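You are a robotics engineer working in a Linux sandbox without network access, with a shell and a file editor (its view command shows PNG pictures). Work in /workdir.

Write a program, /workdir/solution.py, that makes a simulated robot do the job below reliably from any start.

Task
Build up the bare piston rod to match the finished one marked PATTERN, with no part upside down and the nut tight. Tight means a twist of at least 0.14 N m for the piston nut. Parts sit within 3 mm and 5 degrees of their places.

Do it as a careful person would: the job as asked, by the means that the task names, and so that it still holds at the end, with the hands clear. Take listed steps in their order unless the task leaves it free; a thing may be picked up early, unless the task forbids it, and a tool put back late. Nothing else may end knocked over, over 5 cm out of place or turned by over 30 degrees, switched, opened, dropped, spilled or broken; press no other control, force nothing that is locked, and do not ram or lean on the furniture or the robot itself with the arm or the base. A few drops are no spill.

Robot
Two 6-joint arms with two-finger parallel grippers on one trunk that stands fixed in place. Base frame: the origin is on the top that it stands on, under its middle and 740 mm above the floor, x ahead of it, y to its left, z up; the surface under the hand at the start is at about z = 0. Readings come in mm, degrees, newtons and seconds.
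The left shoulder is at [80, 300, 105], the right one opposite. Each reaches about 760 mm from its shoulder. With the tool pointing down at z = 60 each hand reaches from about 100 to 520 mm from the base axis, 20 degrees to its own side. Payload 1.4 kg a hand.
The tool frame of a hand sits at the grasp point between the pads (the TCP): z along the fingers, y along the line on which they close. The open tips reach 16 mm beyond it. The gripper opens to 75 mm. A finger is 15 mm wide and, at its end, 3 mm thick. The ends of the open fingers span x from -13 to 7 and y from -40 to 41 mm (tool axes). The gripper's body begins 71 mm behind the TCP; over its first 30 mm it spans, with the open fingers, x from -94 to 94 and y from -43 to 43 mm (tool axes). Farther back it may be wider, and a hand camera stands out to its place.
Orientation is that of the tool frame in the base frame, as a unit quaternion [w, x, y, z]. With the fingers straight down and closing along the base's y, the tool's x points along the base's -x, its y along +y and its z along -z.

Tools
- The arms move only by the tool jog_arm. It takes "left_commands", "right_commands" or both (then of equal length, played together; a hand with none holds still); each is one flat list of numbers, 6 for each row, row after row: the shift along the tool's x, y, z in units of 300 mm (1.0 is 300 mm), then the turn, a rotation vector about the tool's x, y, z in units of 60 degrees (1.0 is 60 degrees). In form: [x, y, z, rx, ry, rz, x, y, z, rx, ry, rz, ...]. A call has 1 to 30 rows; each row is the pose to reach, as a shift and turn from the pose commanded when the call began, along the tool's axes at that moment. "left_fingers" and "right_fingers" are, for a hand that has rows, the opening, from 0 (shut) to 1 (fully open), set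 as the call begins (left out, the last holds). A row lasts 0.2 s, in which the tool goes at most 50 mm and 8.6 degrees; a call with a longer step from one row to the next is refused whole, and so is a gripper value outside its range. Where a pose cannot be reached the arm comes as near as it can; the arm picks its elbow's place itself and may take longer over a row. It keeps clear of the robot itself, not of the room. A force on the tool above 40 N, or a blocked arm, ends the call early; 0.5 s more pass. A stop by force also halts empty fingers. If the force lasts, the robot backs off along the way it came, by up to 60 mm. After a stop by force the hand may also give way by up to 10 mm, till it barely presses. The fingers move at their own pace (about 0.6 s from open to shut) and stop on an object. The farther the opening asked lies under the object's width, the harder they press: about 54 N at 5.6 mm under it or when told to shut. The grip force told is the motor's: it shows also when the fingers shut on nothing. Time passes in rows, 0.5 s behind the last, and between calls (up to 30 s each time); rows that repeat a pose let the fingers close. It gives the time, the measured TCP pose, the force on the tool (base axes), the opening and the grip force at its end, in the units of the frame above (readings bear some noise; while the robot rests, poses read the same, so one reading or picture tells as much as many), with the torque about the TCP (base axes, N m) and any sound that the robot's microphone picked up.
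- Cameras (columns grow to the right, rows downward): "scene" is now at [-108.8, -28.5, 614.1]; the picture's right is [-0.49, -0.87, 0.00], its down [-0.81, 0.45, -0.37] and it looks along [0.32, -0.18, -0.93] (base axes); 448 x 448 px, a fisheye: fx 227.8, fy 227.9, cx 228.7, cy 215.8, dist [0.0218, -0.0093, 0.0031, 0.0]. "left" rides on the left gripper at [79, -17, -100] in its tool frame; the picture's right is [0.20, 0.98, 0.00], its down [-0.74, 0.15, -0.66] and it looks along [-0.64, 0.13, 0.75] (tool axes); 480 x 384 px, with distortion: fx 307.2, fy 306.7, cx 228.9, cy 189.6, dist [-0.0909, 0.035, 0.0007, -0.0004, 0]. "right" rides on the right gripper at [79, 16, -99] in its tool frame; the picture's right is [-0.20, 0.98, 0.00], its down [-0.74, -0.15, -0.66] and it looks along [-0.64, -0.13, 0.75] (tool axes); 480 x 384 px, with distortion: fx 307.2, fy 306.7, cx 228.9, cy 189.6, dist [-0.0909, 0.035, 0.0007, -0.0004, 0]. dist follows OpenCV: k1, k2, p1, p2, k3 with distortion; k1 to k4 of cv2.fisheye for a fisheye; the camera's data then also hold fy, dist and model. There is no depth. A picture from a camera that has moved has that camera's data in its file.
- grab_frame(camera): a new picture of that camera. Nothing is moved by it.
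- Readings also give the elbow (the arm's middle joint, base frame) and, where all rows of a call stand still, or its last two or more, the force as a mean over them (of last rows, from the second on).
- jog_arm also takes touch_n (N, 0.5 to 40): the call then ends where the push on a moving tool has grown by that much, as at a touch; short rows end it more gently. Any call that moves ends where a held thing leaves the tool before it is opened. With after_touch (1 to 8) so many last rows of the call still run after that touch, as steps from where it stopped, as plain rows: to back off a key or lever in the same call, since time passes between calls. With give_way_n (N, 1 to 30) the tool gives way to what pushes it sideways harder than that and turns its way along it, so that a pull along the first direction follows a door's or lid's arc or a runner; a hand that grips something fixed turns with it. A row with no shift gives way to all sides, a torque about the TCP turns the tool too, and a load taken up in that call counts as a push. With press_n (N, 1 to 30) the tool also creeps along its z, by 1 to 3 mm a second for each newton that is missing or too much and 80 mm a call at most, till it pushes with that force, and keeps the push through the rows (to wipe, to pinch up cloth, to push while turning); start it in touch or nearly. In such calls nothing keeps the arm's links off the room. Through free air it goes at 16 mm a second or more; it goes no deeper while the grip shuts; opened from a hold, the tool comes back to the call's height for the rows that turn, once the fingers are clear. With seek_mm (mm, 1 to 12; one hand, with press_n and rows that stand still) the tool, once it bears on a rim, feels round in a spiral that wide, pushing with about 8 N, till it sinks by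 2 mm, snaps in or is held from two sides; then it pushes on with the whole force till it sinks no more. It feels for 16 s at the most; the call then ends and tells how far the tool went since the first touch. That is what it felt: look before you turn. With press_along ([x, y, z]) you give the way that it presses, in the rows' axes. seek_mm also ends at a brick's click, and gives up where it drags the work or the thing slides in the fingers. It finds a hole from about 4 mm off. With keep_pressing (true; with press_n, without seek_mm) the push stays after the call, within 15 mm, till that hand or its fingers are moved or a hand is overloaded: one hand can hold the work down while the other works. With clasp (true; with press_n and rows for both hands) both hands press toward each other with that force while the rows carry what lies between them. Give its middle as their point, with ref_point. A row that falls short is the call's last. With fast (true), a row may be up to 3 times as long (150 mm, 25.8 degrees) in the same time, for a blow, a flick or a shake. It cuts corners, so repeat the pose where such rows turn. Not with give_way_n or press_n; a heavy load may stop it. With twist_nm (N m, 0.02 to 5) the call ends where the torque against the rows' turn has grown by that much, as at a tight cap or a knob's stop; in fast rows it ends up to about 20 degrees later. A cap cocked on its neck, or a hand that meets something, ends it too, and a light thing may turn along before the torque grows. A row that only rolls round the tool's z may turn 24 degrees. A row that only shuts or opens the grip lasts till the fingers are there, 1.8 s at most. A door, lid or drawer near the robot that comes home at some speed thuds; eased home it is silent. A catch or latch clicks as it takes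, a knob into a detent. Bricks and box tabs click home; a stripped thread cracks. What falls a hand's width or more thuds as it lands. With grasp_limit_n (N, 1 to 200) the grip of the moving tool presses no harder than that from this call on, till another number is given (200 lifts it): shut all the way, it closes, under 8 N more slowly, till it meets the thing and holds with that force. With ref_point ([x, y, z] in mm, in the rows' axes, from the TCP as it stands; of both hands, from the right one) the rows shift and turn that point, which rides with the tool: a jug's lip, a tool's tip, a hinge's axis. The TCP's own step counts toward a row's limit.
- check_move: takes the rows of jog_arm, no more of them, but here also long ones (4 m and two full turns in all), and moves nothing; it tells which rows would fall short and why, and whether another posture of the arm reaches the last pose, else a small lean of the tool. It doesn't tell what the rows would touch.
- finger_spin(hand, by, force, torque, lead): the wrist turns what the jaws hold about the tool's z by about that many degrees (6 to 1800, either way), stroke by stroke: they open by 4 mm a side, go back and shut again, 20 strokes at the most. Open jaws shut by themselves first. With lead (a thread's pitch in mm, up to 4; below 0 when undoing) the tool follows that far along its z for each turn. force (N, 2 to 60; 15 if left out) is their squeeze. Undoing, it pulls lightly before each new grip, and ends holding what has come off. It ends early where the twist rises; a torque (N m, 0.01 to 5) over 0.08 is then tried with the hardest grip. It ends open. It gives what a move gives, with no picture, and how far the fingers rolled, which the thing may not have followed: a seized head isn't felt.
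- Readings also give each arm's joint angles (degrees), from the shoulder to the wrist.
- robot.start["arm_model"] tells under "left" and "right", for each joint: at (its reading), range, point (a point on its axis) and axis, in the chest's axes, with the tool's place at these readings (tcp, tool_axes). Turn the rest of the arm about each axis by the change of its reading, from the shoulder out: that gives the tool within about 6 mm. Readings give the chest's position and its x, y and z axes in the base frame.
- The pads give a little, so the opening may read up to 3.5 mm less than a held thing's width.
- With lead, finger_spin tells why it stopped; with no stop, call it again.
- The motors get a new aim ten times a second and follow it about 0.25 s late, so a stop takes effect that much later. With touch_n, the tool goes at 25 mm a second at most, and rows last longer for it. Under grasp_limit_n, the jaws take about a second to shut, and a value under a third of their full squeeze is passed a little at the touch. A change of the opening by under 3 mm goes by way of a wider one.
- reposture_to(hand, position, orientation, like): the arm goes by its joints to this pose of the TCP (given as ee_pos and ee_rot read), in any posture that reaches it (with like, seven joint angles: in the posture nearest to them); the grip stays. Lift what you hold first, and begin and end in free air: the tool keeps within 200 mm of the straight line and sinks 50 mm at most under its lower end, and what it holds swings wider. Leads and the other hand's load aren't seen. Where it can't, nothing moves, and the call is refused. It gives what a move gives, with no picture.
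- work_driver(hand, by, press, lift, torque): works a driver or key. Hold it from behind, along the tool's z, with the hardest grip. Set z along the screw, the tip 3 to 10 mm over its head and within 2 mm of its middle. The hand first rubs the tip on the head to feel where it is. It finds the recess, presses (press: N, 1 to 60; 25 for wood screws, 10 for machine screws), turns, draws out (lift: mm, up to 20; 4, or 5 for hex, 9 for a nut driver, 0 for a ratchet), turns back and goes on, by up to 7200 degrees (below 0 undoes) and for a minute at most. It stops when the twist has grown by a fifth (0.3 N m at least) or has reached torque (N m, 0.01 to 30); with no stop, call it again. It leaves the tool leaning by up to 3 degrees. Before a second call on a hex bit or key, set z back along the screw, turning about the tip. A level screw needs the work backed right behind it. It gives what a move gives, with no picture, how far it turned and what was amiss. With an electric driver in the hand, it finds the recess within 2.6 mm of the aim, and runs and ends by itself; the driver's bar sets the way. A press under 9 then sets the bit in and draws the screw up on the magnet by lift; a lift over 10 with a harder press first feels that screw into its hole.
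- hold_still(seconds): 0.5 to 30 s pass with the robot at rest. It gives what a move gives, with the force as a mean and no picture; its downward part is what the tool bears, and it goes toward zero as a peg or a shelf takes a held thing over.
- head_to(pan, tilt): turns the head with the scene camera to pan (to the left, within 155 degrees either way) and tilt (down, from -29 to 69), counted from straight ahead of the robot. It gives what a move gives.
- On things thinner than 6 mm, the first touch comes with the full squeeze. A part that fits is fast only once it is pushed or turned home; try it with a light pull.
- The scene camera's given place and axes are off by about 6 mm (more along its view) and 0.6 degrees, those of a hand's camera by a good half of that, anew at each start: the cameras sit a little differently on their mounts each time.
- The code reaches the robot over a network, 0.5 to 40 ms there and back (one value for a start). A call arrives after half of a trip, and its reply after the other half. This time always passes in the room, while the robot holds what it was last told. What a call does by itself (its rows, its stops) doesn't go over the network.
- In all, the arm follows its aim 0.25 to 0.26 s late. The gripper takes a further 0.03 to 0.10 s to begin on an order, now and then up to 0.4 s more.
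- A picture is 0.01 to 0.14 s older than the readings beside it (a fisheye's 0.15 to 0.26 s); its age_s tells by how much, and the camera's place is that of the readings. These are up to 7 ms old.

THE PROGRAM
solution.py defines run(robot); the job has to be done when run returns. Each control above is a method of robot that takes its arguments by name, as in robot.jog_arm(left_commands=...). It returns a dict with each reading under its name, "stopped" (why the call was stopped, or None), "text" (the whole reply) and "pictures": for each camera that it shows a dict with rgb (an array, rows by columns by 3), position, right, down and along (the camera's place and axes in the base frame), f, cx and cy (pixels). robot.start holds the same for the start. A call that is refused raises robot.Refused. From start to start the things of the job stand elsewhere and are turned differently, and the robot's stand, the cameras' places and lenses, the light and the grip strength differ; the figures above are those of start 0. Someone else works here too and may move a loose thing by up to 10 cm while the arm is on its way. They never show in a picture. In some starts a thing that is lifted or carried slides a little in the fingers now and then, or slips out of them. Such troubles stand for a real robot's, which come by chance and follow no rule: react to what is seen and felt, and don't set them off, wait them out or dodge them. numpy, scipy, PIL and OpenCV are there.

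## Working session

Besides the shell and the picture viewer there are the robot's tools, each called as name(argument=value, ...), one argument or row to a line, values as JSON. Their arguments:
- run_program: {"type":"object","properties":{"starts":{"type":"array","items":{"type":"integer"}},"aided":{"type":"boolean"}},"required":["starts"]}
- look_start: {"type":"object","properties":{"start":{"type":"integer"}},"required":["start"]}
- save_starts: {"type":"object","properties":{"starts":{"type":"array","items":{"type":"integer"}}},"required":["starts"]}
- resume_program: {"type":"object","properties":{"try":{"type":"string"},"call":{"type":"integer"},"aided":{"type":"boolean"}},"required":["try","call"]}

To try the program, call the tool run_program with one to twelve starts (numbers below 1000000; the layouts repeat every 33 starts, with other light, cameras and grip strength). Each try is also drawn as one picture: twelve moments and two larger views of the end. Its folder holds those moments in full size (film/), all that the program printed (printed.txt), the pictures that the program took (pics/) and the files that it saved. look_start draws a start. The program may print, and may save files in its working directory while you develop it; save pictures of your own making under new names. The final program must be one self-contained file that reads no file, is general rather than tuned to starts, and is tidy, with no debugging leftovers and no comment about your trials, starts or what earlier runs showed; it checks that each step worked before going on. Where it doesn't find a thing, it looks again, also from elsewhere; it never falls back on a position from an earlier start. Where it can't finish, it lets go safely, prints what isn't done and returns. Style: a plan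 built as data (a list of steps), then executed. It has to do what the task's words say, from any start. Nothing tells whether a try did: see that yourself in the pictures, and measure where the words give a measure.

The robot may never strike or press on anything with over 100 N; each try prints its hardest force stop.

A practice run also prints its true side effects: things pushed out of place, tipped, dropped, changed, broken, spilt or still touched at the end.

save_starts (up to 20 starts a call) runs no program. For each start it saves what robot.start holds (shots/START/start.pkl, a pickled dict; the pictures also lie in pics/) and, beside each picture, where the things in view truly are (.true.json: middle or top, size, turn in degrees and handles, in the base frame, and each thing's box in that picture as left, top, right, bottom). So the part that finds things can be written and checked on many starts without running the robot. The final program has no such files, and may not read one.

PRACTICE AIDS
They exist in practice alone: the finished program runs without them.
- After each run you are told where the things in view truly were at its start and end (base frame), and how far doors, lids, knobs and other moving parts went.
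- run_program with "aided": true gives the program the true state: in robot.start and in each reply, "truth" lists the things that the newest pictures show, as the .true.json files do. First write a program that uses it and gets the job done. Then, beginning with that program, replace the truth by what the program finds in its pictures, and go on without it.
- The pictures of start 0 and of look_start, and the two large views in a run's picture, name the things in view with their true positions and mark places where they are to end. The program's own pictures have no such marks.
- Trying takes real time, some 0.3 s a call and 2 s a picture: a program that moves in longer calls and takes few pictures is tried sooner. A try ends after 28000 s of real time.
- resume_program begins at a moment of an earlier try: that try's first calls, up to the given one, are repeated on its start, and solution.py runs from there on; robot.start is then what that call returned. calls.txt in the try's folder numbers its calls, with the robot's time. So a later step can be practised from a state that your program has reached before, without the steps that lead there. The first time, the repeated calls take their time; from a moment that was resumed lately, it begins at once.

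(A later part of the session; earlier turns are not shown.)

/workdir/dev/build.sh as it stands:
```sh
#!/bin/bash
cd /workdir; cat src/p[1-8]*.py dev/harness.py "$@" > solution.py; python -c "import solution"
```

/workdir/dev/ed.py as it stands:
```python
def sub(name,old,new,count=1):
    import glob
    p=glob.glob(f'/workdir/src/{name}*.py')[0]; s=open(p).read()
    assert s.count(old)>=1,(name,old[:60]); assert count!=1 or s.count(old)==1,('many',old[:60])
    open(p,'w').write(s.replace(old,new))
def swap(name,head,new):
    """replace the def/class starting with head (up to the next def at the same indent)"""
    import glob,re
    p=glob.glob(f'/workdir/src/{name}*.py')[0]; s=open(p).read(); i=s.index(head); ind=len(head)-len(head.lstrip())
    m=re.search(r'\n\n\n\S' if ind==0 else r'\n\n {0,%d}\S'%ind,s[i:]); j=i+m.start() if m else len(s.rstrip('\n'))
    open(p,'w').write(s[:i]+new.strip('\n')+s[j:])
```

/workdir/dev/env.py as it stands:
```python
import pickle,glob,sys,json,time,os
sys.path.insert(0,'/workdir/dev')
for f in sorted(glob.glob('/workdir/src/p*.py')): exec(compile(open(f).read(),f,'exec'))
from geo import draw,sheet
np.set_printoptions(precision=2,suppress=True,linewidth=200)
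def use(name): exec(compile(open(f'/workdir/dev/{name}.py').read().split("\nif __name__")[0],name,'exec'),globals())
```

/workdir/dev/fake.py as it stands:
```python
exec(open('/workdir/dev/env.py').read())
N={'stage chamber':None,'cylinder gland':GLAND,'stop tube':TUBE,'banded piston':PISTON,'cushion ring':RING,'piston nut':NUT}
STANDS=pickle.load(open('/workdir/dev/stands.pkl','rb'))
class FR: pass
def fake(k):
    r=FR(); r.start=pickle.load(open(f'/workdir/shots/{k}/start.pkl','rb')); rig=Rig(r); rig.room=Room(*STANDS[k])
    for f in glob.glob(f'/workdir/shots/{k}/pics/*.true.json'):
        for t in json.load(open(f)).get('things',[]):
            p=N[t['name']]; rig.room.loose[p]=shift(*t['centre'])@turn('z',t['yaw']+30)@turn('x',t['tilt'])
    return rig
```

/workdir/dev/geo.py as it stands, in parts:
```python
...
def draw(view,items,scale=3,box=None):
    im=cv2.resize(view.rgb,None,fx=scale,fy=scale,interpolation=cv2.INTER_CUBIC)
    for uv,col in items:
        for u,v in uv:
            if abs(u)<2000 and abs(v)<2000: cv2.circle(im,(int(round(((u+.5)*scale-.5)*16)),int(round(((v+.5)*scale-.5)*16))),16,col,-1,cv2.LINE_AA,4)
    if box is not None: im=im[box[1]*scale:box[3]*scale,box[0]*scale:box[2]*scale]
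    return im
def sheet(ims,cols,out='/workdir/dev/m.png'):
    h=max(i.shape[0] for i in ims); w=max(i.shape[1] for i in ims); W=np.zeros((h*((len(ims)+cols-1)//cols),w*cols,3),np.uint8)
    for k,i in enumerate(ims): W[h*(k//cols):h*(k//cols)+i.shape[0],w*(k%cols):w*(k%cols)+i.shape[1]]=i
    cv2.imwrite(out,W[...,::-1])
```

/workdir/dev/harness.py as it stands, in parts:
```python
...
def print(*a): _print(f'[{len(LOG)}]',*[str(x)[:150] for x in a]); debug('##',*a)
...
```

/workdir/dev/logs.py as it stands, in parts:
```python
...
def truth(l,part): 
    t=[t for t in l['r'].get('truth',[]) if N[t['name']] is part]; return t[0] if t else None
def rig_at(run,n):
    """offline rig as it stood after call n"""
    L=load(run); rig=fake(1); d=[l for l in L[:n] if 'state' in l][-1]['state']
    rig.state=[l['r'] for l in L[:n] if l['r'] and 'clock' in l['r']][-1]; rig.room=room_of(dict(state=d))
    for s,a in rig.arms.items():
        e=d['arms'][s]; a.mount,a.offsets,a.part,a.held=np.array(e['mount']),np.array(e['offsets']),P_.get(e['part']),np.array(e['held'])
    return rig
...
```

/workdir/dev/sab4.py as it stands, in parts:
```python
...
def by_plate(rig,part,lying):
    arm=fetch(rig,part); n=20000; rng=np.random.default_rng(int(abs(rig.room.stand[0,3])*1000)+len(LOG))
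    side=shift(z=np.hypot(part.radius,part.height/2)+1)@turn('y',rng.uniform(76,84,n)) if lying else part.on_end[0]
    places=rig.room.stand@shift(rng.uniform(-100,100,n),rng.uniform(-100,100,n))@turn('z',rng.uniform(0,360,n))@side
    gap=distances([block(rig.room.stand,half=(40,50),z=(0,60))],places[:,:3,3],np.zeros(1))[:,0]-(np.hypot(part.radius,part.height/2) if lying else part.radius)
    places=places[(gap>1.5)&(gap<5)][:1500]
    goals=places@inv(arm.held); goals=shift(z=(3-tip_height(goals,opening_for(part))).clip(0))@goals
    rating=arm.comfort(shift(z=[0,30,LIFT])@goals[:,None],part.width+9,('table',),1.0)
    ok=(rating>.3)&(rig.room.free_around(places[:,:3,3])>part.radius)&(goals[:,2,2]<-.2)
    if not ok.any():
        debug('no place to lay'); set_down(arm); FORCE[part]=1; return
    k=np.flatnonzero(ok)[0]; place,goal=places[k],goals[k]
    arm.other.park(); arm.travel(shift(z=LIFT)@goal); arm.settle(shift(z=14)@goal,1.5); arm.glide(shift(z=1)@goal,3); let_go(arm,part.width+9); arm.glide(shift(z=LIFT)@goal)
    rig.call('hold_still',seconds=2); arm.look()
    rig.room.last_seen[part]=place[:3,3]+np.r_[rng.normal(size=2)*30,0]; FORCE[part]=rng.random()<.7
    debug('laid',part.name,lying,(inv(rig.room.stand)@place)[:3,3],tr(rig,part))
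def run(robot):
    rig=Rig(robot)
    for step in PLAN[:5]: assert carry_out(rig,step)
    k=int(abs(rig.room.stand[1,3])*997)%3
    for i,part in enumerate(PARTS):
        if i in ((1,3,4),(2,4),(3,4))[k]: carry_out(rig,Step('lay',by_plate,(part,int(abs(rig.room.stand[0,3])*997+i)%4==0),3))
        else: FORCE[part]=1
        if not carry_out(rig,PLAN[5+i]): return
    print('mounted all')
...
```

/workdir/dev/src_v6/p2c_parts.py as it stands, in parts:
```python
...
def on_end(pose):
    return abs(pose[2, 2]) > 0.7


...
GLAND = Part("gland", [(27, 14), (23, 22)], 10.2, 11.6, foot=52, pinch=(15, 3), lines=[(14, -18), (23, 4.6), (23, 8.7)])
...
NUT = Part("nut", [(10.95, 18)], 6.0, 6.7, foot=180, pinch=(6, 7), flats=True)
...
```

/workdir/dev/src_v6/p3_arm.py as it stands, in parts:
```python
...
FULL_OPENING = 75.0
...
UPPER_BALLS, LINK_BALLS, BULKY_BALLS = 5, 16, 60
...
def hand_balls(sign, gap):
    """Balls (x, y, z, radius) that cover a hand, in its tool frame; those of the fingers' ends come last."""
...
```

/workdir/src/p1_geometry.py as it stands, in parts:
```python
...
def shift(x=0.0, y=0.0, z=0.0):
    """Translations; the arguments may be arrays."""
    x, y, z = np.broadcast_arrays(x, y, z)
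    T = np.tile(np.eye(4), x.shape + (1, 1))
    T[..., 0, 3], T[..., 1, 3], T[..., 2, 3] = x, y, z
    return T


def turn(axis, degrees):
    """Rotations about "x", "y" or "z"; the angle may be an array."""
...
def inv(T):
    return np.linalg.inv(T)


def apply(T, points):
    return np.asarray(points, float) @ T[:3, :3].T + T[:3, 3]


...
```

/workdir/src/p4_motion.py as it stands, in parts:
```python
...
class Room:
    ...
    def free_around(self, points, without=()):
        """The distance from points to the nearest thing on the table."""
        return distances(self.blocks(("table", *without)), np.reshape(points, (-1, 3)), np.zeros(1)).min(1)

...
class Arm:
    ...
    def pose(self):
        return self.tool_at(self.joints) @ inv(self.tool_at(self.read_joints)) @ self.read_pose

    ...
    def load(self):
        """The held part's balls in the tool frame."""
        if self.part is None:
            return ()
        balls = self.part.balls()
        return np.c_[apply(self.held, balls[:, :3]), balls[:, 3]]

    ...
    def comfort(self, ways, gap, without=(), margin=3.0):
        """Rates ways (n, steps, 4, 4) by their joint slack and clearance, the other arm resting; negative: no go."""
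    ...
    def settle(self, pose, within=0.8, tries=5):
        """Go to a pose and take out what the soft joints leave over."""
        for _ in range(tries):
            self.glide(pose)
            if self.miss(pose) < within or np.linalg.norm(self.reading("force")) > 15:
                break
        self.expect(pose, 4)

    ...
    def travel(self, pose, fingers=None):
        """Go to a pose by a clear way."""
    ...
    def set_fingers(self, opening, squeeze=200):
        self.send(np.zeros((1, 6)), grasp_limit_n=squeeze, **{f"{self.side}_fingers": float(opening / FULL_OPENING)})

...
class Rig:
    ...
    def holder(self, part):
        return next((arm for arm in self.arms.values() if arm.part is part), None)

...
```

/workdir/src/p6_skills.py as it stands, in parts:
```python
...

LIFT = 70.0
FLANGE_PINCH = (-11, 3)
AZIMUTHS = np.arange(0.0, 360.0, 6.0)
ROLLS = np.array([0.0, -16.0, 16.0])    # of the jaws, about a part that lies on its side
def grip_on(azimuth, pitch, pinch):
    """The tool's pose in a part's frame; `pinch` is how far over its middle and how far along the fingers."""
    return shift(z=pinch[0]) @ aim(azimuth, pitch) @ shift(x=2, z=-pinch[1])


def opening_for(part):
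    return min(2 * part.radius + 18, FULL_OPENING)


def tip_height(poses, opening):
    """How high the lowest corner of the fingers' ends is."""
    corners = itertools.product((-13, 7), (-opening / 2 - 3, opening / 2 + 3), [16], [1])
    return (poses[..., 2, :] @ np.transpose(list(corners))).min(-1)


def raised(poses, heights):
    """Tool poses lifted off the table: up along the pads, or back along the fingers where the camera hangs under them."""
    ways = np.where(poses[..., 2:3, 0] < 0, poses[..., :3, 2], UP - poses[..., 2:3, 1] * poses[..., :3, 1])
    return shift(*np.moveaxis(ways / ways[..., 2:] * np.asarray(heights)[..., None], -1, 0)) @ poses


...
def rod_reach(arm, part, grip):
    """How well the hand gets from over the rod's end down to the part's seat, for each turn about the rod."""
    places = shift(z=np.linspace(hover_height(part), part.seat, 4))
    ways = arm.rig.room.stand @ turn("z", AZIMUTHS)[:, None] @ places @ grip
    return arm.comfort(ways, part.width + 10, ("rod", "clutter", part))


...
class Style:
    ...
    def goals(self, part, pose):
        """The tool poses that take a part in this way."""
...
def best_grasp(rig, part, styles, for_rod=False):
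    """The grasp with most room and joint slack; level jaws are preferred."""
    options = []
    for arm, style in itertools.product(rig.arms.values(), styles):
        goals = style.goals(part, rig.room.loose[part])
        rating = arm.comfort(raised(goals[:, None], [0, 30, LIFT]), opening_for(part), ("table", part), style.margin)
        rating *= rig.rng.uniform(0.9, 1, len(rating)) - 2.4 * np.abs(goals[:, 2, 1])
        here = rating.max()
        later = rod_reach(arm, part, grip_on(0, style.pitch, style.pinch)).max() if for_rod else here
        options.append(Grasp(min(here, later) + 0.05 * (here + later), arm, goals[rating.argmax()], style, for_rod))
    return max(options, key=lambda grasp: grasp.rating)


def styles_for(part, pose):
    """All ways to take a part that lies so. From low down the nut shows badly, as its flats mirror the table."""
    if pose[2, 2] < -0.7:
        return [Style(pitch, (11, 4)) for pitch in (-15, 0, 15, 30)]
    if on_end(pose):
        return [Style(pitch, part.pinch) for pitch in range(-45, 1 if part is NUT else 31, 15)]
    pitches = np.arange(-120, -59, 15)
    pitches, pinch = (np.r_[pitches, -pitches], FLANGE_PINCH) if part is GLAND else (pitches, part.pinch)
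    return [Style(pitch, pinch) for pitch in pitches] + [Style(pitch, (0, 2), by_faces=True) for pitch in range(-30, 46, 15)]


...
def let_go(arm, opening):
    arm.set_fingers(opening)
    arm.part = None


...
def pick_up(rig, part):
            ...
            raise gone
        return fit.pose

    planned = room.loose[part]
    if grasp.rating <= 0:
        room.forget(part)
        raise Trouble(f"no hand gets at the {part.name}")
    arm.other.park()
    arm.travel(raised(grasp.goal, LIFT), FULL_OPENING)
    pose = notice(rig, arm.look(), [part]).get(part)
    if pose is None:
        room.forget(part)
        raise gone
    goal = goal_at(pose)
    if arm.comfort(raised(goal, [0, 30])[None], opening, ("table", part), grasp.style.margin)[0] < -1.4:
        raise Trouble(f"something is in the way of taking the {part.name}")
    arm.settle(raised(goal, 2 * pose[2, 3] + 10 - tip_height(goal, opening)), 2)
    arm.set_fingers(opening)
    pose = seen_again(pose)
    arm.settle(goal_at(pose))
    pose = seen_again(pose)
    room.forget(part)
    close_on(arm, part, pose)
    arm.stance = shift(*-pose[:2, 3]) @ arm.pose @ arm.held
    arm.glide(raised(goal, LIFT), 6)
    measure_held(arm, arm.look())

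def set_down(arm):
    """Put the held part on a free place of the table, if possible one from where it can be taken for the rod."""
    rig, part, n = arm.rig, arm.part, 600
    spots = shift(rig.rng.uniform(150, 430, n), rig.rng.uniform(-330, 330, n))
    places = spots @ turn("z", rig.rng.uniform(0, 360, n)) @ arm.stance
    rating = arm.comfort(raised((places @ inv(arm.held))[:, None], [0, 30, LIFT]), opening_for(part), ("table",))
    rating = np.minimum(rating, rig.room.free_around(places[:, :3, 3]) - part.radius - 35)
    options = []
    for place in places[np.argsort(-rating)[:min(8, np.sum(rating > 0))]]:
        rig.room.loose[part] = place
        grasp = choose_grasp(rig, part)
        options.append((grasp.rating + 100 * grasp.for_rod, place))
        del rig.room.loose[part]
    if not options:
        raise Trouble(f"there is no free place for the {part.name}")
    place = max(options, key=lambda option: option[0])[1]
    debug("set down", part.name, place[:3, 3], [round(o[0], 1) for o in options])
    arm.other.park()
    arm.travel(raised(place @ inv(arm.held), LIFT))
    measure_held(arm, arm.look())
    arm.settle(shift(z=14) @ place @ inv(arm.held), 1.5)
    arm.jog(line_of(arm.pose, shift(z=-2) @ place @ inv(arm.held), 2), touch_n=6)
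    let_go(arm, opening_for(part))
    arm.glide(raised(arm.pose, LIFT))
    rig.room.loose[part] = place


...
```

```bash
cd /workdir; python - <<'E'
import sys; sys.path.insert(0,'dev')
from ed import *
sub('p6','range(-45, 1 if part is NUT else 31, 15)','range(-30, 1 if part is NUT else 31, 15)')
sub('p6','LIFT = 70.0\n','LIFT = 70.0\nWAY_UP = np.linspace(0, LIFT, 5)\n')
sub('p6','raised(goals[:, None], [0, 30, LIFT])','raised(goals[:, None], WAY_UP)')
sub('p6','[:, None], [0, 30, LIFT]), opening_for(part), ("table",))','[:, None], WAY_UP), opening_for(part), ("table",))')
sub('p6','''    arm.travel(raised(grasp.goal, LIFT), FULL_OPENING)
''','''    above = raised(grasp.goal, LIFT)
    arm.travel(above, FULL_OPENING if arm.comfort(above[None, None], FULL_OPENING, ("table", part), 8)[0] > 0 else opening)
''')
sub('p6','raised(goal, [0, 30])[None]','raised(goal, WAY_UP[:-1])[None]')
sub('p6','''    arm.settle(raised(goal, 2 * pose[2, 3] + 10 - tip_height(goal, opening)), 2)
    arm.set_fingers(opening)
''','''    arm.set_fingers(opening)
    arm.settle(raised(goal, 2 * pose[2, 3] + 10 - tip_height(goal, opening)), 2)
''')
E
time OMP_NUM_THREADS=1 python dev/t69.py stand parts;  OMP_NUM_THREADS=1 python dev/t70.py | grep -v "gland.*(11, 4)"
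```

```text
== stand
gland lying 50 no grasp 0 cramped 1 high 1 pitches [-120, -105, -90, -75, -15, 0, 15, 30, 45, 105, 120]
gland on end 82 no grasp 0 cramped 0 high 0 pitches [-15, 0, 15, 30]
stop tube lying 48 no grasp 1 cramped 1 high 1 pitches [-120, -90, -75, -15, 0, 30, 45]
stop tube on end 84 no grasp 0 cramped 1 high 1 pitches [-30, 0, 15, 30]
piston lying 43 no grasp 0 cramped 1 high 0 pitches [-90, -75, 15]
piston on end 89 no grasp 0 cramped 1 high 0 pitches [-30, 0, 15, 30]
cushion ring lying 49 no grasp 5 cramped 8 high 6 pitches [-120, -105, -90, -75, -30, -15, 0, 15, 45]
cushion ring on end 83 no grasp 2 cramped 4 high 0 pitches [0, 30]
nut lying 49 no grasp 2 cramped 2 high 1 pitches [-120, -105, -60, -30, -15, 0, 30]
nut on end 83 no grasp 0 cramped 48 high 48 pitches [-30, -15, 0]
== parts
gland lying 26 no grasp 0 cramped 0 high 0 pitches [-90, -60, -30, 0, 15, 30, 45, 90, 105, 120]
gland on end 30 no grasp 0 cramped 0 high 0 pitches [-15, 0, 15, 30]
stop tube lying 28 no grasp 0 cramped 2 high 1 pitches [-120, -90, -75, -30, -15, 0, 15, 30]
stop tube on end 28 no grasp 0 cramped 2 high 2 pitches [-30, 0, 15, 30]
piston lying 21 no grasp 0 cramped 0 high 0 pitches [-15, 0, 30]
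piston on end 35 no grasp 1 cramped 0 high 0 pitches [0, 15, 30]
cushion ring lying 15 no grasp 1 cramped 0 high 0 pitches [-105, -90, 15, 30]
cushion ring on end 29 no grasp 1 cramped 1 high 0 pitches [0, 15, 30]
nut lying 0 no grasp 0 cramped 0 high 0 pitches []
nut on end 0 no grasp 0 cramped 0 high 0 pitches []
7 nut [419. -63.] 14.2 Style(pitch=-15, pinch=(6, 7), by_faces=False, tips=1.5, margin=3.0)
21 nut [ 167. -106.] 18.0 Style(pitch=0, pinch=(6, 7), by_faces=False, tips=1.5, margin=3.0)
32 stop tube [ 127. -136.] 18.6 Style(pitch=0, pinch=(6.5, 2), by_faces=False, tips=1.5, margin=3.0)
638 not for rod 63 cramped 22
(24, array([-14.,  63.]), np.float64(-1.0062422933556687), False, 0.5, np.float64(-0.2950219699987851))
(30, array([61.,  1.]), np.float64(-0.03551494357121529), False, 0.5, np.float64(-0.6158419768308244))
real	0m39.961s
user	1m6.696s
sys	0m3.623s
```

```bash
cd /workdir; sed -e 's/; FORCE\[part\]=rng.random()<.7//; s/(gap>1.5)&(gap<5)/(gap>0.5)\&(gap<4)/' -e 's/if i in ((1,3,4),(2,4),(3,4))\[k\]/if i in ((3,4),(4,),(1,4))[k]/' -e '/else: FORCE\[part\]=1/d' dev/sab4.py > dev/sab5.py; tail -12 dev/sab5.py; dev/build.sh dev/sab5.py
```

```text
    rig.call('hold_still',seconds=2); arm.look()
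    rig.room.last_seen[part]=place[:3,3]+np.r_[rng.normal(size=2)*30,0]
    debug('laid',part.name,lying,(inv(rig.room.stand)@place)[:3,3],tr(rig,part))
def run(robot):
    rig=Rig(robot)
    for step in PLAN[:5]: assert carry_out(rig,step)
    k=int(abs(rig.room.stand[1,3])*997)%3
    for i,part in enumerate(PARTS):
        if i in ((3,4),(4,),(1,4))[k]: carry_out(rig,Step('lay',by_plate,(part,int(abs(rig.room.stand[0,3])*997+i)%4==0),3))
        if not carry_out(rig,PLAN[5+i]): return
    print('mounted all')
run=guarded(run)
```

run_program(
  starts=[41,46,54,49,34,58,48,51,35,38,47,60],
  aided=true,
)

```text
start 41: the program ran to its end; ended at 463 s after 287 calls; force stops 0; side effects: none; picture: runs/028_start41/film.png
truly, at the start (base frame, mm): cylinder gland middle [233.0, 138.0, 18.0], turned -86.0 degrees; stop tube middle [432.0, -199.0, 15.0], turned 73.0 degrees; banded piston middle [462.0, -81.0, 13.0], turned -6.0 degrees; cushion ring middle [369.0, -138.0, 6.0], turned 98.0 degrees; piston nut middle [234.0, -143.0, 9.0], turned 52.0 degrees
truly, at the end (base frame, mm): cylinder gland middle [380.0, -25.0, 70.0], turned 90.0 degrees; stop tube middle [380.0, -25.0, 103.0], turned 91.0 degrees; banded piston middle [380.0, -25.0, 155.0], turned -10.0 degrees; cushion ring middle [380.0, -25.0, 174.0], turned 106.0 degrees; piston nut middle [380.0, -25.0, 199.0], turned 41.0 degrees
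[287] mounted all
[287] calls 287 real 735

start 46: the program ran to its end; ended at 529 s after 309 calls; force stops 0; side effects: none; picture: runs/028_start46/film.png
truly, at the start (base frame, mm): cylinder gland middle [406.0, 90.0, 18.0], turned -97.0 degrees; stop tube middle [366.0, -281.0, 15.0], turned 149.0 degrees; banded piston middle [428.0, -137.0, 13.0], turned -52.0 degrees; cushion ring middle [207.0, -4.0, 6.0], turned 6.0 degrees; piston nut middle [344.0, 28.0, 9.0], turned -18.0 degrees
truly, at the end (base frame, mm): cylinder gland middle [330.0, -75.0, 70.0], turned -118.0 degrees; stop tube middle [330.0, -75.0, 103.0], turned 137.0 degrees; banded piston middle [330.0, -75.0, 155.0], turned -39.0 degrees; cushion ring middle [330.0, -75.0, 174.0], turned 125.0 degrees; piston nut middle [330.0, -75.0, 199.0], turned -174.0 degrees
[270] put the nut on the rod: the nut does not go onto the rod
[309] mounted all
[309] calls 309 real 794

start 54: the program ran to its end; ended at 483 s after 289 calls; force stops 0; side effects: none; picture: runs/028_start54/film.png
truly, at the start (base frame, mm): cylinder gland middle [142.0, 9.0, 18.0], turned -123.0 degrees; stop tube middle [332.0, -28.0, 15.0], turned 56.0 degrees; banded piston middle [219.0, -473.0, 13.0], turned 18.0 degrees; cushion ring middle [343.0, -202.0, 6.0], turned -149.0 degrees
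truly, at the end (base frame, mm): cylinder gland middle [280.0, -125.0, 70.0], turned 87.0 degrees; stop tube middle [280.0, -125.0, 103.0], turned 79.0 degrees; banded piston middle [280.0, -125.0, 155.0], turned 109.0 degrees; cushion ring middle [280.0, -125.0, 174.0], turned 113.0 degrees; piston nut middle [280.0, -125.0, 199.0], turned -162.0 degrees
[289] mounted all
[289] calls 289 real 734

start 49: the program ran to its end; ended at 878 s after 512 calls; force stops 0; side effects: none; picture: runs/028_start49/film.png
truly, at the start (base frame, mm): 
truly, at the end (base frame, mm): 
[59] put the gland on the rod: the left arm was stopped: stopped in row 14 (left hand): the held thing left the tool; the commanded pose is now the measure
[87] put the gland on the rod: the right arm was stopped: stopped in row 14 (right hand): the held thing left the tool; the commanded pose is now the measu
[163] put the stop tube on the rod: the stop tube is not where it was
[168] put the stop tube on the rod: the stop tube is not where it was
[182] put the stop tube on the rod: the right arm was stopped on its way: stopped in row 21 (right hand): the held thing left the tool; the commanded pose i
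[203] put the stop tube on the rod: the right arm was stopped on its way: stopped in row 9 (right hand): the held thing left the tool; the commanded pose is
[256] put the piston on the rod: the right arm was stopped: stopped in row 12 (right hand): the held thing left the tool; the commanded pose is now the meas
[278] put the piston on the rod: the right arm was stopped on its way: stopped in row 8 (right hand): the held thing left the tool; the commanded pose is no
[382] lay: the right arm was stopped on its way: stopped in row 15 (right hand): the held thing left the tool; the commanded pose is now the measured one
[414] lay: the left arm was stopped: stopped in row 14 (left hand): the held thing left the tool; the commanded pose is now the measured one
[492] put the nut on the rod: the nut does not go onto the rod
[512] mounted all
[512] calls 512 real 1318

start 34: the program ran to its end; ended at 450 s after 265 calls; force stops 0; side effects: none; picture: runs/028_start34/film.png
truly, at the start (base frame, mm): cylinder gland middle [379.0, 230.0, 18.0], turned -77.0 degrees; stop tube middle [380.0, -68.0, 15.0], turned 16.0 degrees; banded piston middle [155.0, -223.0, 13.0], turned -26.0 degrees; cushion ring middle [300.0, 234.0, 6.0], turned -172.0 degrees; piston nut middle [390.0, -137.0, 9.0], turned -91.0 degrees
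truly, at the end (base frame, mm): cylinder gland middle [330.0, 25.0, 70.0], turned -129.0 degrees; stop tube middle [331.0, 25.0, 103.0], turned 12.0 degrees; banded piston middle [330.0, 25.0, 155.0], turned 133.0 degrees; cushion ring middle [330.0, 25.0, 174.0], turned 148.0 degrees; piston nut middle [330.0, 25.0, 199.0], turned 41.0 degrees
[249] put the nut on the rod: the nut does not go onto the rod
[265] mounted all
[265] calls 265 real 671

start 58: the program ran to its end; ended at 548 s after 294 calls; force stops 0; side effects: none; picture: runs/028_start58/film.png
truly, at the start (base frame, mm): cylinder gland middle [149.0, 82.0, 18.0], turned -102.0 degrees; stop tube middle [383.0, -59.0, 15.0], turned 6.0 degrees; banded piston middle [148.0, -37.0, 13.0], turned -83.0 degrees; cushion ring middle [316.0, 236.0, 6.0], turned 143.0 degrees; piston nut middle [234.0, -165.0, 9.0], turned -51.0 degrees
truly, at the end (base frame, mm): cylinder gland middle [280.0, -25.0, 70.0], turned 102.0 degrees; stop tube middle [280.0, -25.0, 103.0], turned -99.0 degrees; banded piston middle [280.0, -25.0, 155.0], turned 143.0 degrees; cushion ring middle [280.0, -25.0, 174.0], turned -153.0 degrees; piston nut middle [280.0, -25.0, 199.0], turned 102.0 degrees
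[64] put the gland on the rod: the right arm was stopped: stopped in row 9 (right hand): the held thing left the tool; the commanded pose is now the measur
[75] put the gland on the rod: the gland is not where it was
[81] put the gland on the rod: the gland is not where it was
[99] put the gland on the rod: the right arm was stopped on its way: stopped in row 11 (right hand): the held thing left the tool; the commanded pose is no
[294] mounted all
[294] calls 294 real 791

start 48: the program ran to its end; ended at 598 s after 318 calls; force stops 0; side effects: none; picture: runs/028_start48/film.png
truly, at the start (base frame, mm): cylinder gland middle [250.0, 69.0, 18.0], turned -94.0 degrees; stop tube middle [202.0, -85.0, 15.0], turned 7.0 degrees; banded piston middle [509.0, -159.0, 13.0], turned 37.0 degrees; cushion ring middle [353.0, -24.0, 6.0], turned -10.0 degrees; piston nut middle [249.0, -254.0, 9.0], turned -154.0 degrees
truly, at the end (base frame, mm): 
[243] put the nut on the rod: the nut is not where it was
[318] mounted all
[318] calls 318 real 943

start 51: the program ran to its end; ended at 629 s after 342 calls; force stops 0; side effects: none; picture: runs/028_start51/film.png
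truly, at the start (base frame, mm): cylinder gland middle [246.0, 2.0, 18.0], turned -92.0 degrees; stop tube middle [158.0, -523.0, 15.0], turned -110.0 degrees; banded piston middle [143.0, -128.0, 13.0], turned -169.0 degrees; cushion ring middle [360.0, -100.0, 6.0], turned -148.0 degrees
truly, at the end (base frame, mm): cylinder gland middle [280.0, -175.0, 70.0], turned 83.0 degrees; stop tube middle [280.0, -175.0, 103.0], turned 2.0 degrees; banded piston middle [280.0, -175.0, 155.0], turned -120.0 degrees; cushion ring middle [280.0, -175.0, 174.0], turned 80.0 degrees; piston nut middle [280.0, -175.0, 199.0], turned -138.0 degrees
[282] lay: the right arm finds no clear way
[342] mounted all
[342] calls 342 real 934

start 35: the program ran to its end; ended at 458 s after 277 calls; force stops 0; side effects: none; picture: runs/028_start35/film.png
truly, at the start (base frame, mm): cylinder gland middle [418.0, 134.0, 18.0], turned -62.0 degrees; stop tube middle [355.0, -196.0, 15.0], turned 129.0 degrees; banded piston middle [446.0, -176.0, 13.0], turned 139.0 degrees; cushion ring middle [302.0, 240.0, 6.0], turned -171.0 degrees; piston nut middle [416.0, -275.0, 9.0], turned -5.0 degrees
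truly, at the end (base frame, mm): cylinder gland middle [380.0, -25.0, 70.0], turned 16.0 degrees; stop tube middle [380.0, -25.0, 103.0], turned 147.0 degrees; banded piston middle [380.0, -25.0, 155.0], turned 151.0 degrees; cushion ring middle [380.0, -25.0, 174.0], turned -95.0 degrees; piston nut middle [380.0, -25.0, 199.0], turned 28.0 degrees
[256] put the nut on the rod: the nut does not go onto the rod
[277] mounted all
[277] calls 277 real 684

start 38: the program ran to its end; ended at 476 s after 290 calls; force stops 0; side effects: none; picture: runs/028_start38/film.png
truly, at the start (base frame, mm): cylinder gland middle [225.0, 100.0, 18.0], turned -90.0 degrees; stop tube middle [202.0, -211.0, 15.0], turned -54.0 degrees; cushion ring middle [313.0, 144.0, 6.0], turned -42.0 degrees
truly, at the end (base frame, mm): cylinder gland middle [230.0, -75.0, 70.0], turned 163.0 degrees; stop tube middle [230.0, -75.0, 103.0], turned -149.0 degrees; banded piston middle [230.0, -75.0, 155.0], turned 72.0 degrees; cushion ring middle [230.0, -75.0, 174.0], turned -80.0 degrees; piston nut middle [230.0, -75.0, 199.0], turned 138.0 degrees
[290] mounted all
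[290] calls 290 real 720

start 47: the program ran to its end; ended at 466 s after 269 calls; force stops 0; side effects: none; picture: runs/028_start47/film.png
truly, at the start (base frame, mm): cylinder gland middle [136.0, 84.0, 18.0], turned -115.0 degrees; stop tube middle [330.0, -352.0, 15.0], turned 173.0 degrees; banded piston middle [330.0, -188.0, 13.0], turned 171.0 degrees; cushion ring middle [217.0, 222.0, 6.0], turned 167.0 degrees; piston nut middle [184.0, -72.0, 9.0], turned 130.0 degrees
truly, at the end (base frame, mm): cylinder gland middle [280.0, -25.0, 70.0], turned -108.0 degrees; stop tube middle [280.0, -25.0, 103.0], turned -147.0 degrees; banded piston middle [280.0, -25.0, 155.0], turned -159.0 degrees; cushion ring middle [280.0, -25.0, 174.0], turned -11.0 degrees; piston nut middle [280.0, -25.0, 199.0], turned -150.0 degrees
[220] lay: something is in the way of taking the nut
[269] mounted all
[269] calls 269 real 771

start 60: the program ran to its end; ended at 211 s after 119 calls; force stops 0; side effects: rod gland is still touched; picture: runs/028_start60/film.png
truly, at the start (base frame, mm): cylinder gland middle [283.0, 23.0, 18.0], turned -92.0 degrees; stop tube middle [325.0, -79.0, 15.0], turned 49.0 degrees; banded piston middle [269.0, -369.0, 13.0], turned 166.0 degrees; cushion ring middle [430.0, 100.0, 6.0], turned 93.0 degrees; piston nut middle [149.0, -149.0, 9.0], turned -54.0 degrees
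truly, at the end (base frame, mm): cylinder gland middle [358.0, 70.0, 180.0], turned -73.0 degrees; stop tube middle [325.0, -79.0, 15.0], turned 49.0 degrees; banded piston middle [269.0, -369.0, 13.0], turned 166.0 degrees; cushion ring middle [430.0, 100.0, 6.0], turned 93.0 degrees; piston nut middle [149.0, -149.0, 9.0], turned -54.0 degrees
[58] put the gland on the rod: the gland is not where it was
[61] put the gland on the rod: the gland is not where it was
[95] put the gland on the rod: there is no free place for the gland
[97] put the gland on the rod: there is no free place for the gland
[99] put the gland on the rod: there is no free place for the gland
[101] put the gland on the rod: there is no free place for the gland
[103] put the gland on the rod: there is no free place for the gland
[105] put the gland on the rod: there is no free place for the gland
[107] put the gland on the rod: there is no free place for the gland
[109] put the gland on the rod: there is no free place for the gland
[111] put the gland on the rod: there is no free place for the gland
[113] put the gland on the rod: there is no free place for the gland
[115] put the gland on the rod: there is no free place for the gland
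[117] put the gland on the rod: there is no free place for the gland
[119] put the gland on the rod: there is no free place for the gland
[119] calls 119 real 333
```

```bash
cd /workdir; cut -c1-230 runs/028_start60/debug.txt | grep -v "still there" | sed -n 1,60p
```

```text
[35] side view 0.75 0.88 [-1.1 -2.1  0.8  0.2 -0.4  0.3]
[35] compare gland 0.97 -0.52
[35] compare stop tube 0.87 -0.19
[35] compare piston 0.85 0.54
[35] compare cushion ring 0.77 -0.1
[35] compare nut 0.59 -0.51
[50] pick gland right 18.86 Style(pitch=30, pinch=(11, 4), by_faces=False, tips=1.5, margin=3.0) roll 0.0 [287.2  23.5  13.5] [-0.  0. -1.]
[58]    seen again 0.04 [-0.6 -0.8 -0.4] [2.0, 0.9, 1.0]
[58] ## put the gland on the rod: the gland is not where it was
[58]    trouble Trouble [('gland', 332.0, 34.0, 18.0, 180), ('stop ', 325.0, -79.0, 15.0, 0), ('pisto', 269.0, -369.0, 13.0, 0), ('cushi', 430.0, 100.0, 6.0, 0), ('nut', 149.0, -149.0, 9.0, 0)] 
[59] pick gland right 18.83 Style(pitch=15, pinch=(11, 4), by_faces=False, tips=1.5, margin=3.0) roll 0.0 [304.2  26.7  19.7] [-0.  0. -1.]
[61] ## put the gland on the rod: the gland is not where it was
[61]    trouble Trouble [('gland', 332.0, 34.0, 18.0, 180), ('stop ', 325.0, -79.0, 15.0, 0), ('pisto', 269.0, -369.0, 13.0, 0), ('cushi', 430.0, 100.0, 6.0, 0), ('nut', 149.0, -149.0, 9.0, 0)] 
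[62] pick gland right 18.85 Style(pitch=30, pinch=(11, 4), by_faces=False, tips=1.5, margin=3.0) roll 0.0 [339.5  35.3  19.9] [ 0.  0. -1.]
[67]    seen again 0.79 [ 2.6 -1.9 -0.4] [-0.3, 0.2, 0.9]
[73]    seen again 0.79 [-1.1  1.   0.8] [0.6, 1.3, 0.6]
[76] in hand gland 133.78 133.78 [ 0.1 -0.3 -0.5] 0.3 53.4 [('gland', 285.0, 37.0, 84.0, 178)]
[76] handover 46.73 [369.2  71.5 199.1]
[78] in hand gland 123.35 123.35 [-0.  -0.   0.1] 0.2 53.4 [('gland', 362.0, 66.0, 187.0, 112)]
[80] taker sees 0.72 [ -1.8 -10.    2.9  -0.7  -1.4   0.4]
[86] taker sees 0.65 [ 0.6  3.   4.4  1.4  1.2 -0.1]
[95] in hand gland 60.47 52.1 [-2.2 -0.6  2.6] 5.9 45.0 [('gland', 357.0, 69.0, 181.0, 116)]
[95] ## put the gland on the rod: there is no free place for the gland
[95]    trouble Trouble [('gland', 357.0, 69.0, 181.0, 116), ('stop ', 325.0, -79.0, 15.0, 0), ('pisto', 269.0, -369.0, 13.0, 0), ('cushi', 430.0, 100.0, 6.0, 0), ('nut', 149.0, -149.0, 9.0, 0)] 
[97] ## put the gland on the rod: there is no free place for the gland
[97]    trouble Trouble [('gland', 357.0, 69.0, 181.0, 115), ('stop ', 325.0, -79.0, 15.0, 0), ('pisto', 269.0, -369.0, 13.0, 0), ('cushi', 430.0, 100.0, 6.0, 0), ('nut', 149.0, -149.0, 9.0, 0)] 
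[99] ## put the gland on the rod: there is no free place for the gland
[99]    trouble Trouble [('gland', 357.0, 69.0, 181.0, 115), ('stop ', 325.0, -79.0, 15.0, 0), ('pisto', 269.0, -369.0, 13.0, 0), ('cushi', 430.0, 100.0, 6.0, 0), ('nut', 149.0, -149.0, 9.0, 0)] 
[101] ## put the gland on the rod: there is no free place for the gland
[101]    trouble Trouble [('gland', 357.0, 69.0, 181.0, 115), ('stop ', 325.0, -79.0, 15.0, 0), ('pisto', 269.0, -369.0, 13.0, 0), ('cushi', 430.0, 100.0, 6.0, 0), ('nut', 149.0, -149.0, 9.0, 0)] 
[103] ## put the gland on the rod: there is no free place for the gland
[103]    trouble Trouble [('gland', 357.0, 69.0, 180.0, 115), ('stop ', 325.0, -79.0, 15.0, 0), ('pisto', 269.0, -369.0, 13.0, 0), ('cushi', 430.0, 100.0, 6.0, 0), ('nut', 149.0, -149.0, 9.0, 0)] 
[105] ## put the gland on the rod: there is no free place for the gland
[105]    trouble Trouble [('gland', 357.0, 69.0, 180.0, 115), ('stop ', 325.0, -79.0, 15.0, 0), ('pisto', 269.0, -369.0, 13.0, 0), ('cushi', 430.0, 100.0, 6.0, 0), ('nut', 149.0, -149.0, 9.0, 0)] 
[107] ## put the gland on the rod: there is no free place for the gland
[107]    trouble Trouble [('gland', 358.0, 69.0, 180.0, 115), ('stop ', 325.0, -79.0, 15.0, 0), ('pisto', 269.0, -369.0, 13.0, 0), ('cushi', 430.0, 100.0, 6.0, 0), ('nut', 149.0, -149.0, 9.0, 0)] 
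[109] ## put the gland on the rod: there is no free place for the gland
[109]    trouble Trouble [('gland', 358.0, 69.0, 180.0, 115), ('stop ', 325.0, -79.0, 15.0, 0), ('pisto', 269.0, -369.0, 13.0, 0), ('cushi', 430.0, 100.0, 6.0, 0), ('nut', 149.0, -149.0, 9.0, 0)] 
[111] ## put the gland on the rod: there is no free place for the gland
[111]    trouble Trouble [('gland', 358.0, 69.0, 180.0, 115), ('stop ', 325.0, -79.0, 15.0, 0), ('pisto', 269.0, -369.0, 13.0, 0), ('cushi', 430.0, 100.0, 6.0, 0), ('nut', 149.0, -149.0, 9.0, 0)] 
[113] ## put the gland on the rod: there is no free place for the gland
[113]    trouble Trouble [('gland', 358.0, 70.0, 180.0, 115), ('stop ', 325.0, -79.0, 15.0, 0), ('pisto', 269.0, -369.0, 13.0, 0), ('cushi', 430.0, 100.0, 6.0, 0), ('nut', 149.0, -149.0, 9.0, 0)] 
[115] ## put the gland on the rod: there is no free place for the gland
[115]    trouble Trouble [('gland', 358.0, 70.0, 180.0, 115), ('stop ', 325.0, -79.0, 15.0, 0), ('pisto', 269.0, -369.0, 13.0, 0), ('cushi', 430.0, 100.0, 6.0, 0), ('nut', 149.0, -149.0, 9.0, 0)] 
[117] ## put the gland on the rod: there is no free place for the gland
[117]    trouble Trouble [('gland', 358.0, 70.0, 180.0, 115), ('stop ', 325.0, -79.0, 15.0, 0), ('pisto', 269.0, -369.0, 13.0, 0), ('cushi', 430.0, 100.0, 6.0, 0), ('nut', 149.0, -149.0, 9.0, 0)] 
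[119] ## put the gland on the rod: there is no free place for the gland
[119]    trouble Trouble [('gland', 358.0, 70.0, 180.0, 115), ('stop ', 325.0, -79.0, 15.0, 0), ('pisto', 269.0, -369.0, 13.0, 0), ('cushi', 430.0, 100.0, 6.0, 0), ('nut', 149.0, -149.0, 9.0, 0)] 
[119] ## calls 119 real 333
```

```bash
cd /workdir; cat > dev/t72.py <<'E'
exec(open('/workdir/dev/env.py').read()); use('logs')
run='028_start60'; L=load(run); rig=rig_at(run,97); arm=rig.holder(GLAND); print(arm.side); print(arm.held)
grip=inv(arm.held); print('axis',arm.held[:3,2],'tip',tip_height(grip,0),'reach',rod_reach(arm,GLAND,grip).max())
nom=grip_on(0,-50,(12,3)); print('nominal',inv(nom),rod_reach(arm,GLAND,nom).max())
for p in (-35,-45,-50,-55,-60): print(p,[round(rod_reach(a,GLAND,grip_on(0,p,(12,3))).max(),1) for a in rig.arms.values()])
l=L[94]; print(l['control'],l['cam'],l['where']); v=vw(l); t=truth(l,GLAND); print(t)
sheet([draw(v,[],2),draw(v,[(px(v,GLAND.shape,l['tool']@arm.held),(255,0,0))],2)],2)
E
python dev/t72.py; grep -h "taker sees" -A1 runs/0{16..21}_*/debug.txt runs/0{23..25}_*/debug.txt runs/02[78]_*/debug.txt | grep "in hand" | awk '{print $5,$6,$7,$8,$9,$10,$11,$12}' | cut -c1-50 | paste - - - | column -t -s$'\t'
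```

```text
left
[[ -0.64   0.     0.76 -11.49]
 [  0.     1.     0.     0.  ]
 [ -0.76   0.    -0.64  11.4 ]
 [  0.     0.     0.     1.  ]]
axis [ 0.76  0.   -0.64] tip -4.1177831138257766 reach -3.145009383533079
nominal [[ -0.64   0.     0.77 -11.19]
 [  0.     1.     0.     0.  ]
 [ -0.77  -0.    -0.64  10.71]
 [  0.     0.     0.     1.  ]] -3.228372072800809
-35 [np.float64(-22.9), np.float64(11.3)]
-45 [np.float64(-10.1), np.float64(15.0)]
-50 [np.float64(-3.2), np.float64(15.7)]
-55 [np.float64(-5.2), np.float64(16.0)]
-60 [np.float64(3.8), np.float64(17.1)]
grab left hand_over
{'name': 'cylinder gland', 'centre': [357.0, 69.0, 181.0], 'size': [54.0, 54.0, 36.0], 'yaw': -73.0, 'tilt': 116, 'foot_top_z': [148.0, 213.0]}bash: column: command not found
```

View /workdir/dev/m.png

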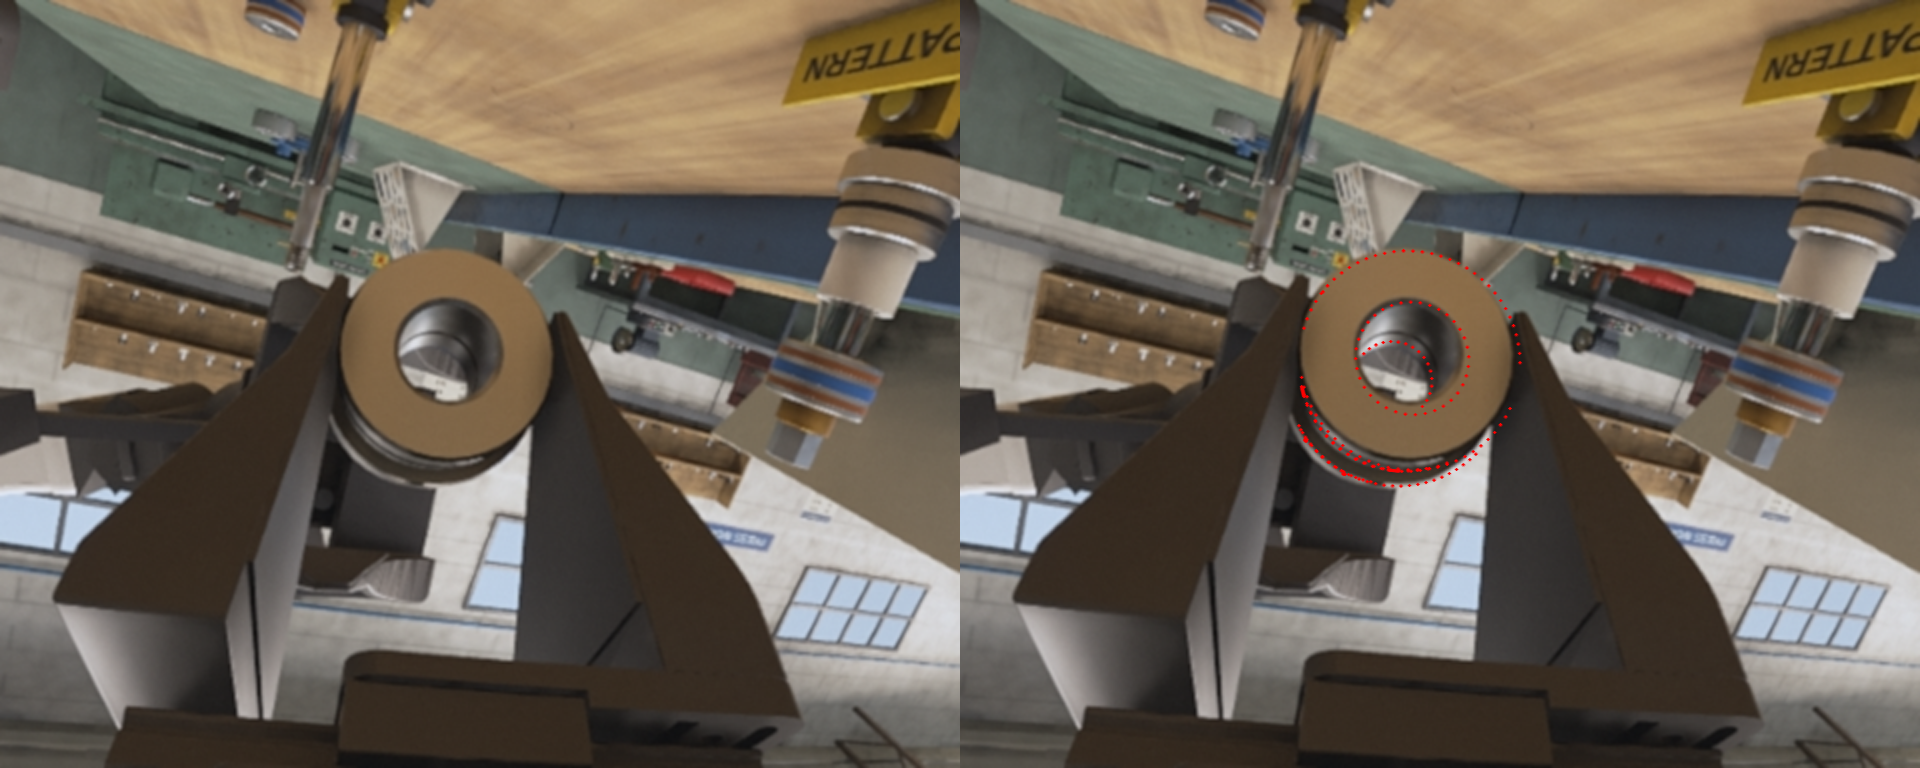

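```bash
cd /workdir; cat > dev/t73.py <<'E'
exec(open('/workdir/dev/env.py').read()); use('logs')
run='028_start60'; L=load(run); rig=rig_at(run,97); arm=rig.holder(GLAND); part=GLAND
arm.stance=GLAND.on_end[0]; n=600
spots = shift(rig.rng.uniform(150, 430, n), rig.rng.uniform(-330, 330, n))
places = spots @ turn("z", rig.rng.uniform(0, 360, n)) @ arm.stance
for h in (WAY_UP,[0],[10],[70]):
    r=arm.comfort(raised((places @ inv(arm.held))[:, None], h), opening_for(part), ("table",)); print(np.sort(r)[-8:])
g=places[0]@inv(arm.held); b=hand_balls(1,72); z=apply(g,b[:,:3])[:,2]-b[:,3]; i=z.argsort()[:6]; print(b[i],z[i],i+LINK_BALLS, len(b)+LINK_BALLS)
print(rig.room.free_around(places[:, :3, 3]).max())
for p in (-35,-40,-45,-50,-55):
  for pinch in ((12,3),(15,3)):
    g=part.on_end[0]@grip_on(0,p,pinch); z=apply(g,b[:,:3])[:,2]-b[:,3]; print(p,pinch,z[:BULKY_BALLS-LINK_BALLS].min().round(1))
for k in range(33):
    rig=fake(k); rig.room.loose={}
    print(k,rig.room.stand[:2,3],[[round(rod_reach(a,GLAND,grip_on(0,p,(12,3))).max(),1) for p in (-44,-50,-56)] for a in rig.arms.values()])
E
python dev/t73.py | sed 's/np.float64//g'
```

```text
[0.43 0.43 0.43 0.43 0.43 0.43 0.43 0.43]
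[0.43 0.43 0.43 0.43 0.43 0.43 0.43 0.43]
[12.16 12.16 12.16 12.16 12.16 12.16 12.16 12.16]
[17.14 17.14 17.14 17.14 17.14 17.14 17.14 17.14]
[[-87. -44. -77.  14.]
 [-87. -22. -77.  14.]
 [-87.   0. -77.  14.]
 [-87.  44. -77.  14.]
 [-87.  22. -77.  14.]
 [-64.  44. -52.  11.]] [3.22 3.22 3.22 3.22 3.22 7.7 ] [36 37 38 40 39 51] 68
221.26300196109153
-35 (12, 3) 27.4
-35 (15, 3) 30.4
-40 (12, 3) 21.3
-40 (15, 3) 24.3
-45 (12, 3) 12.5
-45 (15, 3) 15.5
-50 (12, 3) 2.3
-50 (15, 3) 5.3
-55 (12, 3) -7.7
-55 (15, 3) -4.7
0 [222. -24.] [[(14.8), (16.5), (16.9)], [(13.9), (16.4), (17.1)]]
1 [336.  27.] [[(14.8), (15.3), (15.3)], [(13.3), (13.4), (16.8)]]
2 [378. -27.] [[(11.0), (11.6), (16.1)], [(13.6), (14.7), (17.1)]]
3 [339.  24.] [[(14.5), (14.9), (14.9)], [(13.3), (14.2), (17.1)]]
4 [327. -24.] [[(12.9), (13.0), (15.8)], [(14.2), (16.4), (16.6)]]
5 [231. -66.] [[(10.7), (14.4), (17.1)], [(13.5), (14.8), (15.6)]]
6 [297.  45.] [[(15.1), (15.9), (16.6)], [(13.8), (14.5), (17.1)]]
7 [378.  75.] [[(12.9), (16.2), (17.1)], [(7.8), (9.0), (13.8)]]
8 [375. -27.] [[(11.5), (12.2), (16.5)], [(13.3), (15.2), (17.1)]]
9 [330.  27.] [[(14.9), (15.6), (15.8)], [(12.7), (12.8), (15.9)]]
10 [285.  24.] [[(14.3), (17.1), (17.1)], [(13.5), (16.5), (16.7)]]
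11 [324. -69.] [[(10.7), (14.7), (14.4)], [(14.8), (15.5), (16.7)]]
12 [393.  69.] [[(13.6), (15.8), (17.1)], [(0.5), (11.5), (10.6)]]
13 [342. -87.] [[(6.6), (12.8), (12.0)], [(14.9), (15.6), (17.1)]]
14 [285. -24.] [[(13.5), (16.5), (16.7)], [(14.3), (17.1), (17.1)]]
15 [ 339. -120.] [[(6.2), (6.6), (12.3)], [(12.7), (15.3), (17.1)]]
16 [225. -75.] [[(12.4), (16.1), (16.7)], [(13.8), (16.1), (17.1)]]
17 [339.  30.] [[(14.3), (16.0), (16.2)], [(13.1), (13.3), (16.9)]]
18 [ 279. -174.] [[(-0.0), (6.7), (10.2)], [(11.9), (14.0), (15.4)]]
19 [ 291. -174.] [[(-3.8), (5.8), (6.0)], [(12.2), (14.5), (16.5)]]
20 [231. -21.] [[(13.5), (16.4), (17.1)], [(13.6), (16.1), (17.1)]]
21 [ 285. -120.] [[(10.3), (10.5), (13.8)], [(13.3), (15.6), (17.1)]]
22 [339.  27.] [[(14.7), (15.5), (15.6)], [(13.5), (13.7), (17.1)]]
23 [282.  42.] [[(14.8), (17.1), (17.1)], [(13.1), (13.3), (14.9)]]
24 [282.  36.] [[(14.5), (17.1), (17.1)], [(14.0), (14.3), (15.4)]]
25 [273. -18.] [[(14.3), (16.3), (16.5)], [(14.9), (15.6), (15.9)]]
26 [336.  30.] [[(14.6), (15.8), (16.0)], [(12.8), (12.9), (16.5)]]
27 [ 315. -165.] [[(-3.2), (0.1), (7.2)], [(13.8), (16.1), (17.1)]]
28 [372.  78.] [[(12.6), (15.8), (17.1)], [(8.4), (7.6), (13.8)]]
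29 [312.  24.] [[(12.2), (15.2), (17.1)], [(14.3), (14.6), (16.5)]]
30 [228. -15.] [[(13.1), (16.0), (17.1)], [(14.7), (17.1), (17.1)]]
31 [231. -18.] [[(13.1), (16.0), (17.1)], [(14.0), (16.6), (17.1)]]
32 [ 231. -165.] [[(5.5), (5.8), (13.9)], [(8.7), (11.5), (13.3)]]
```

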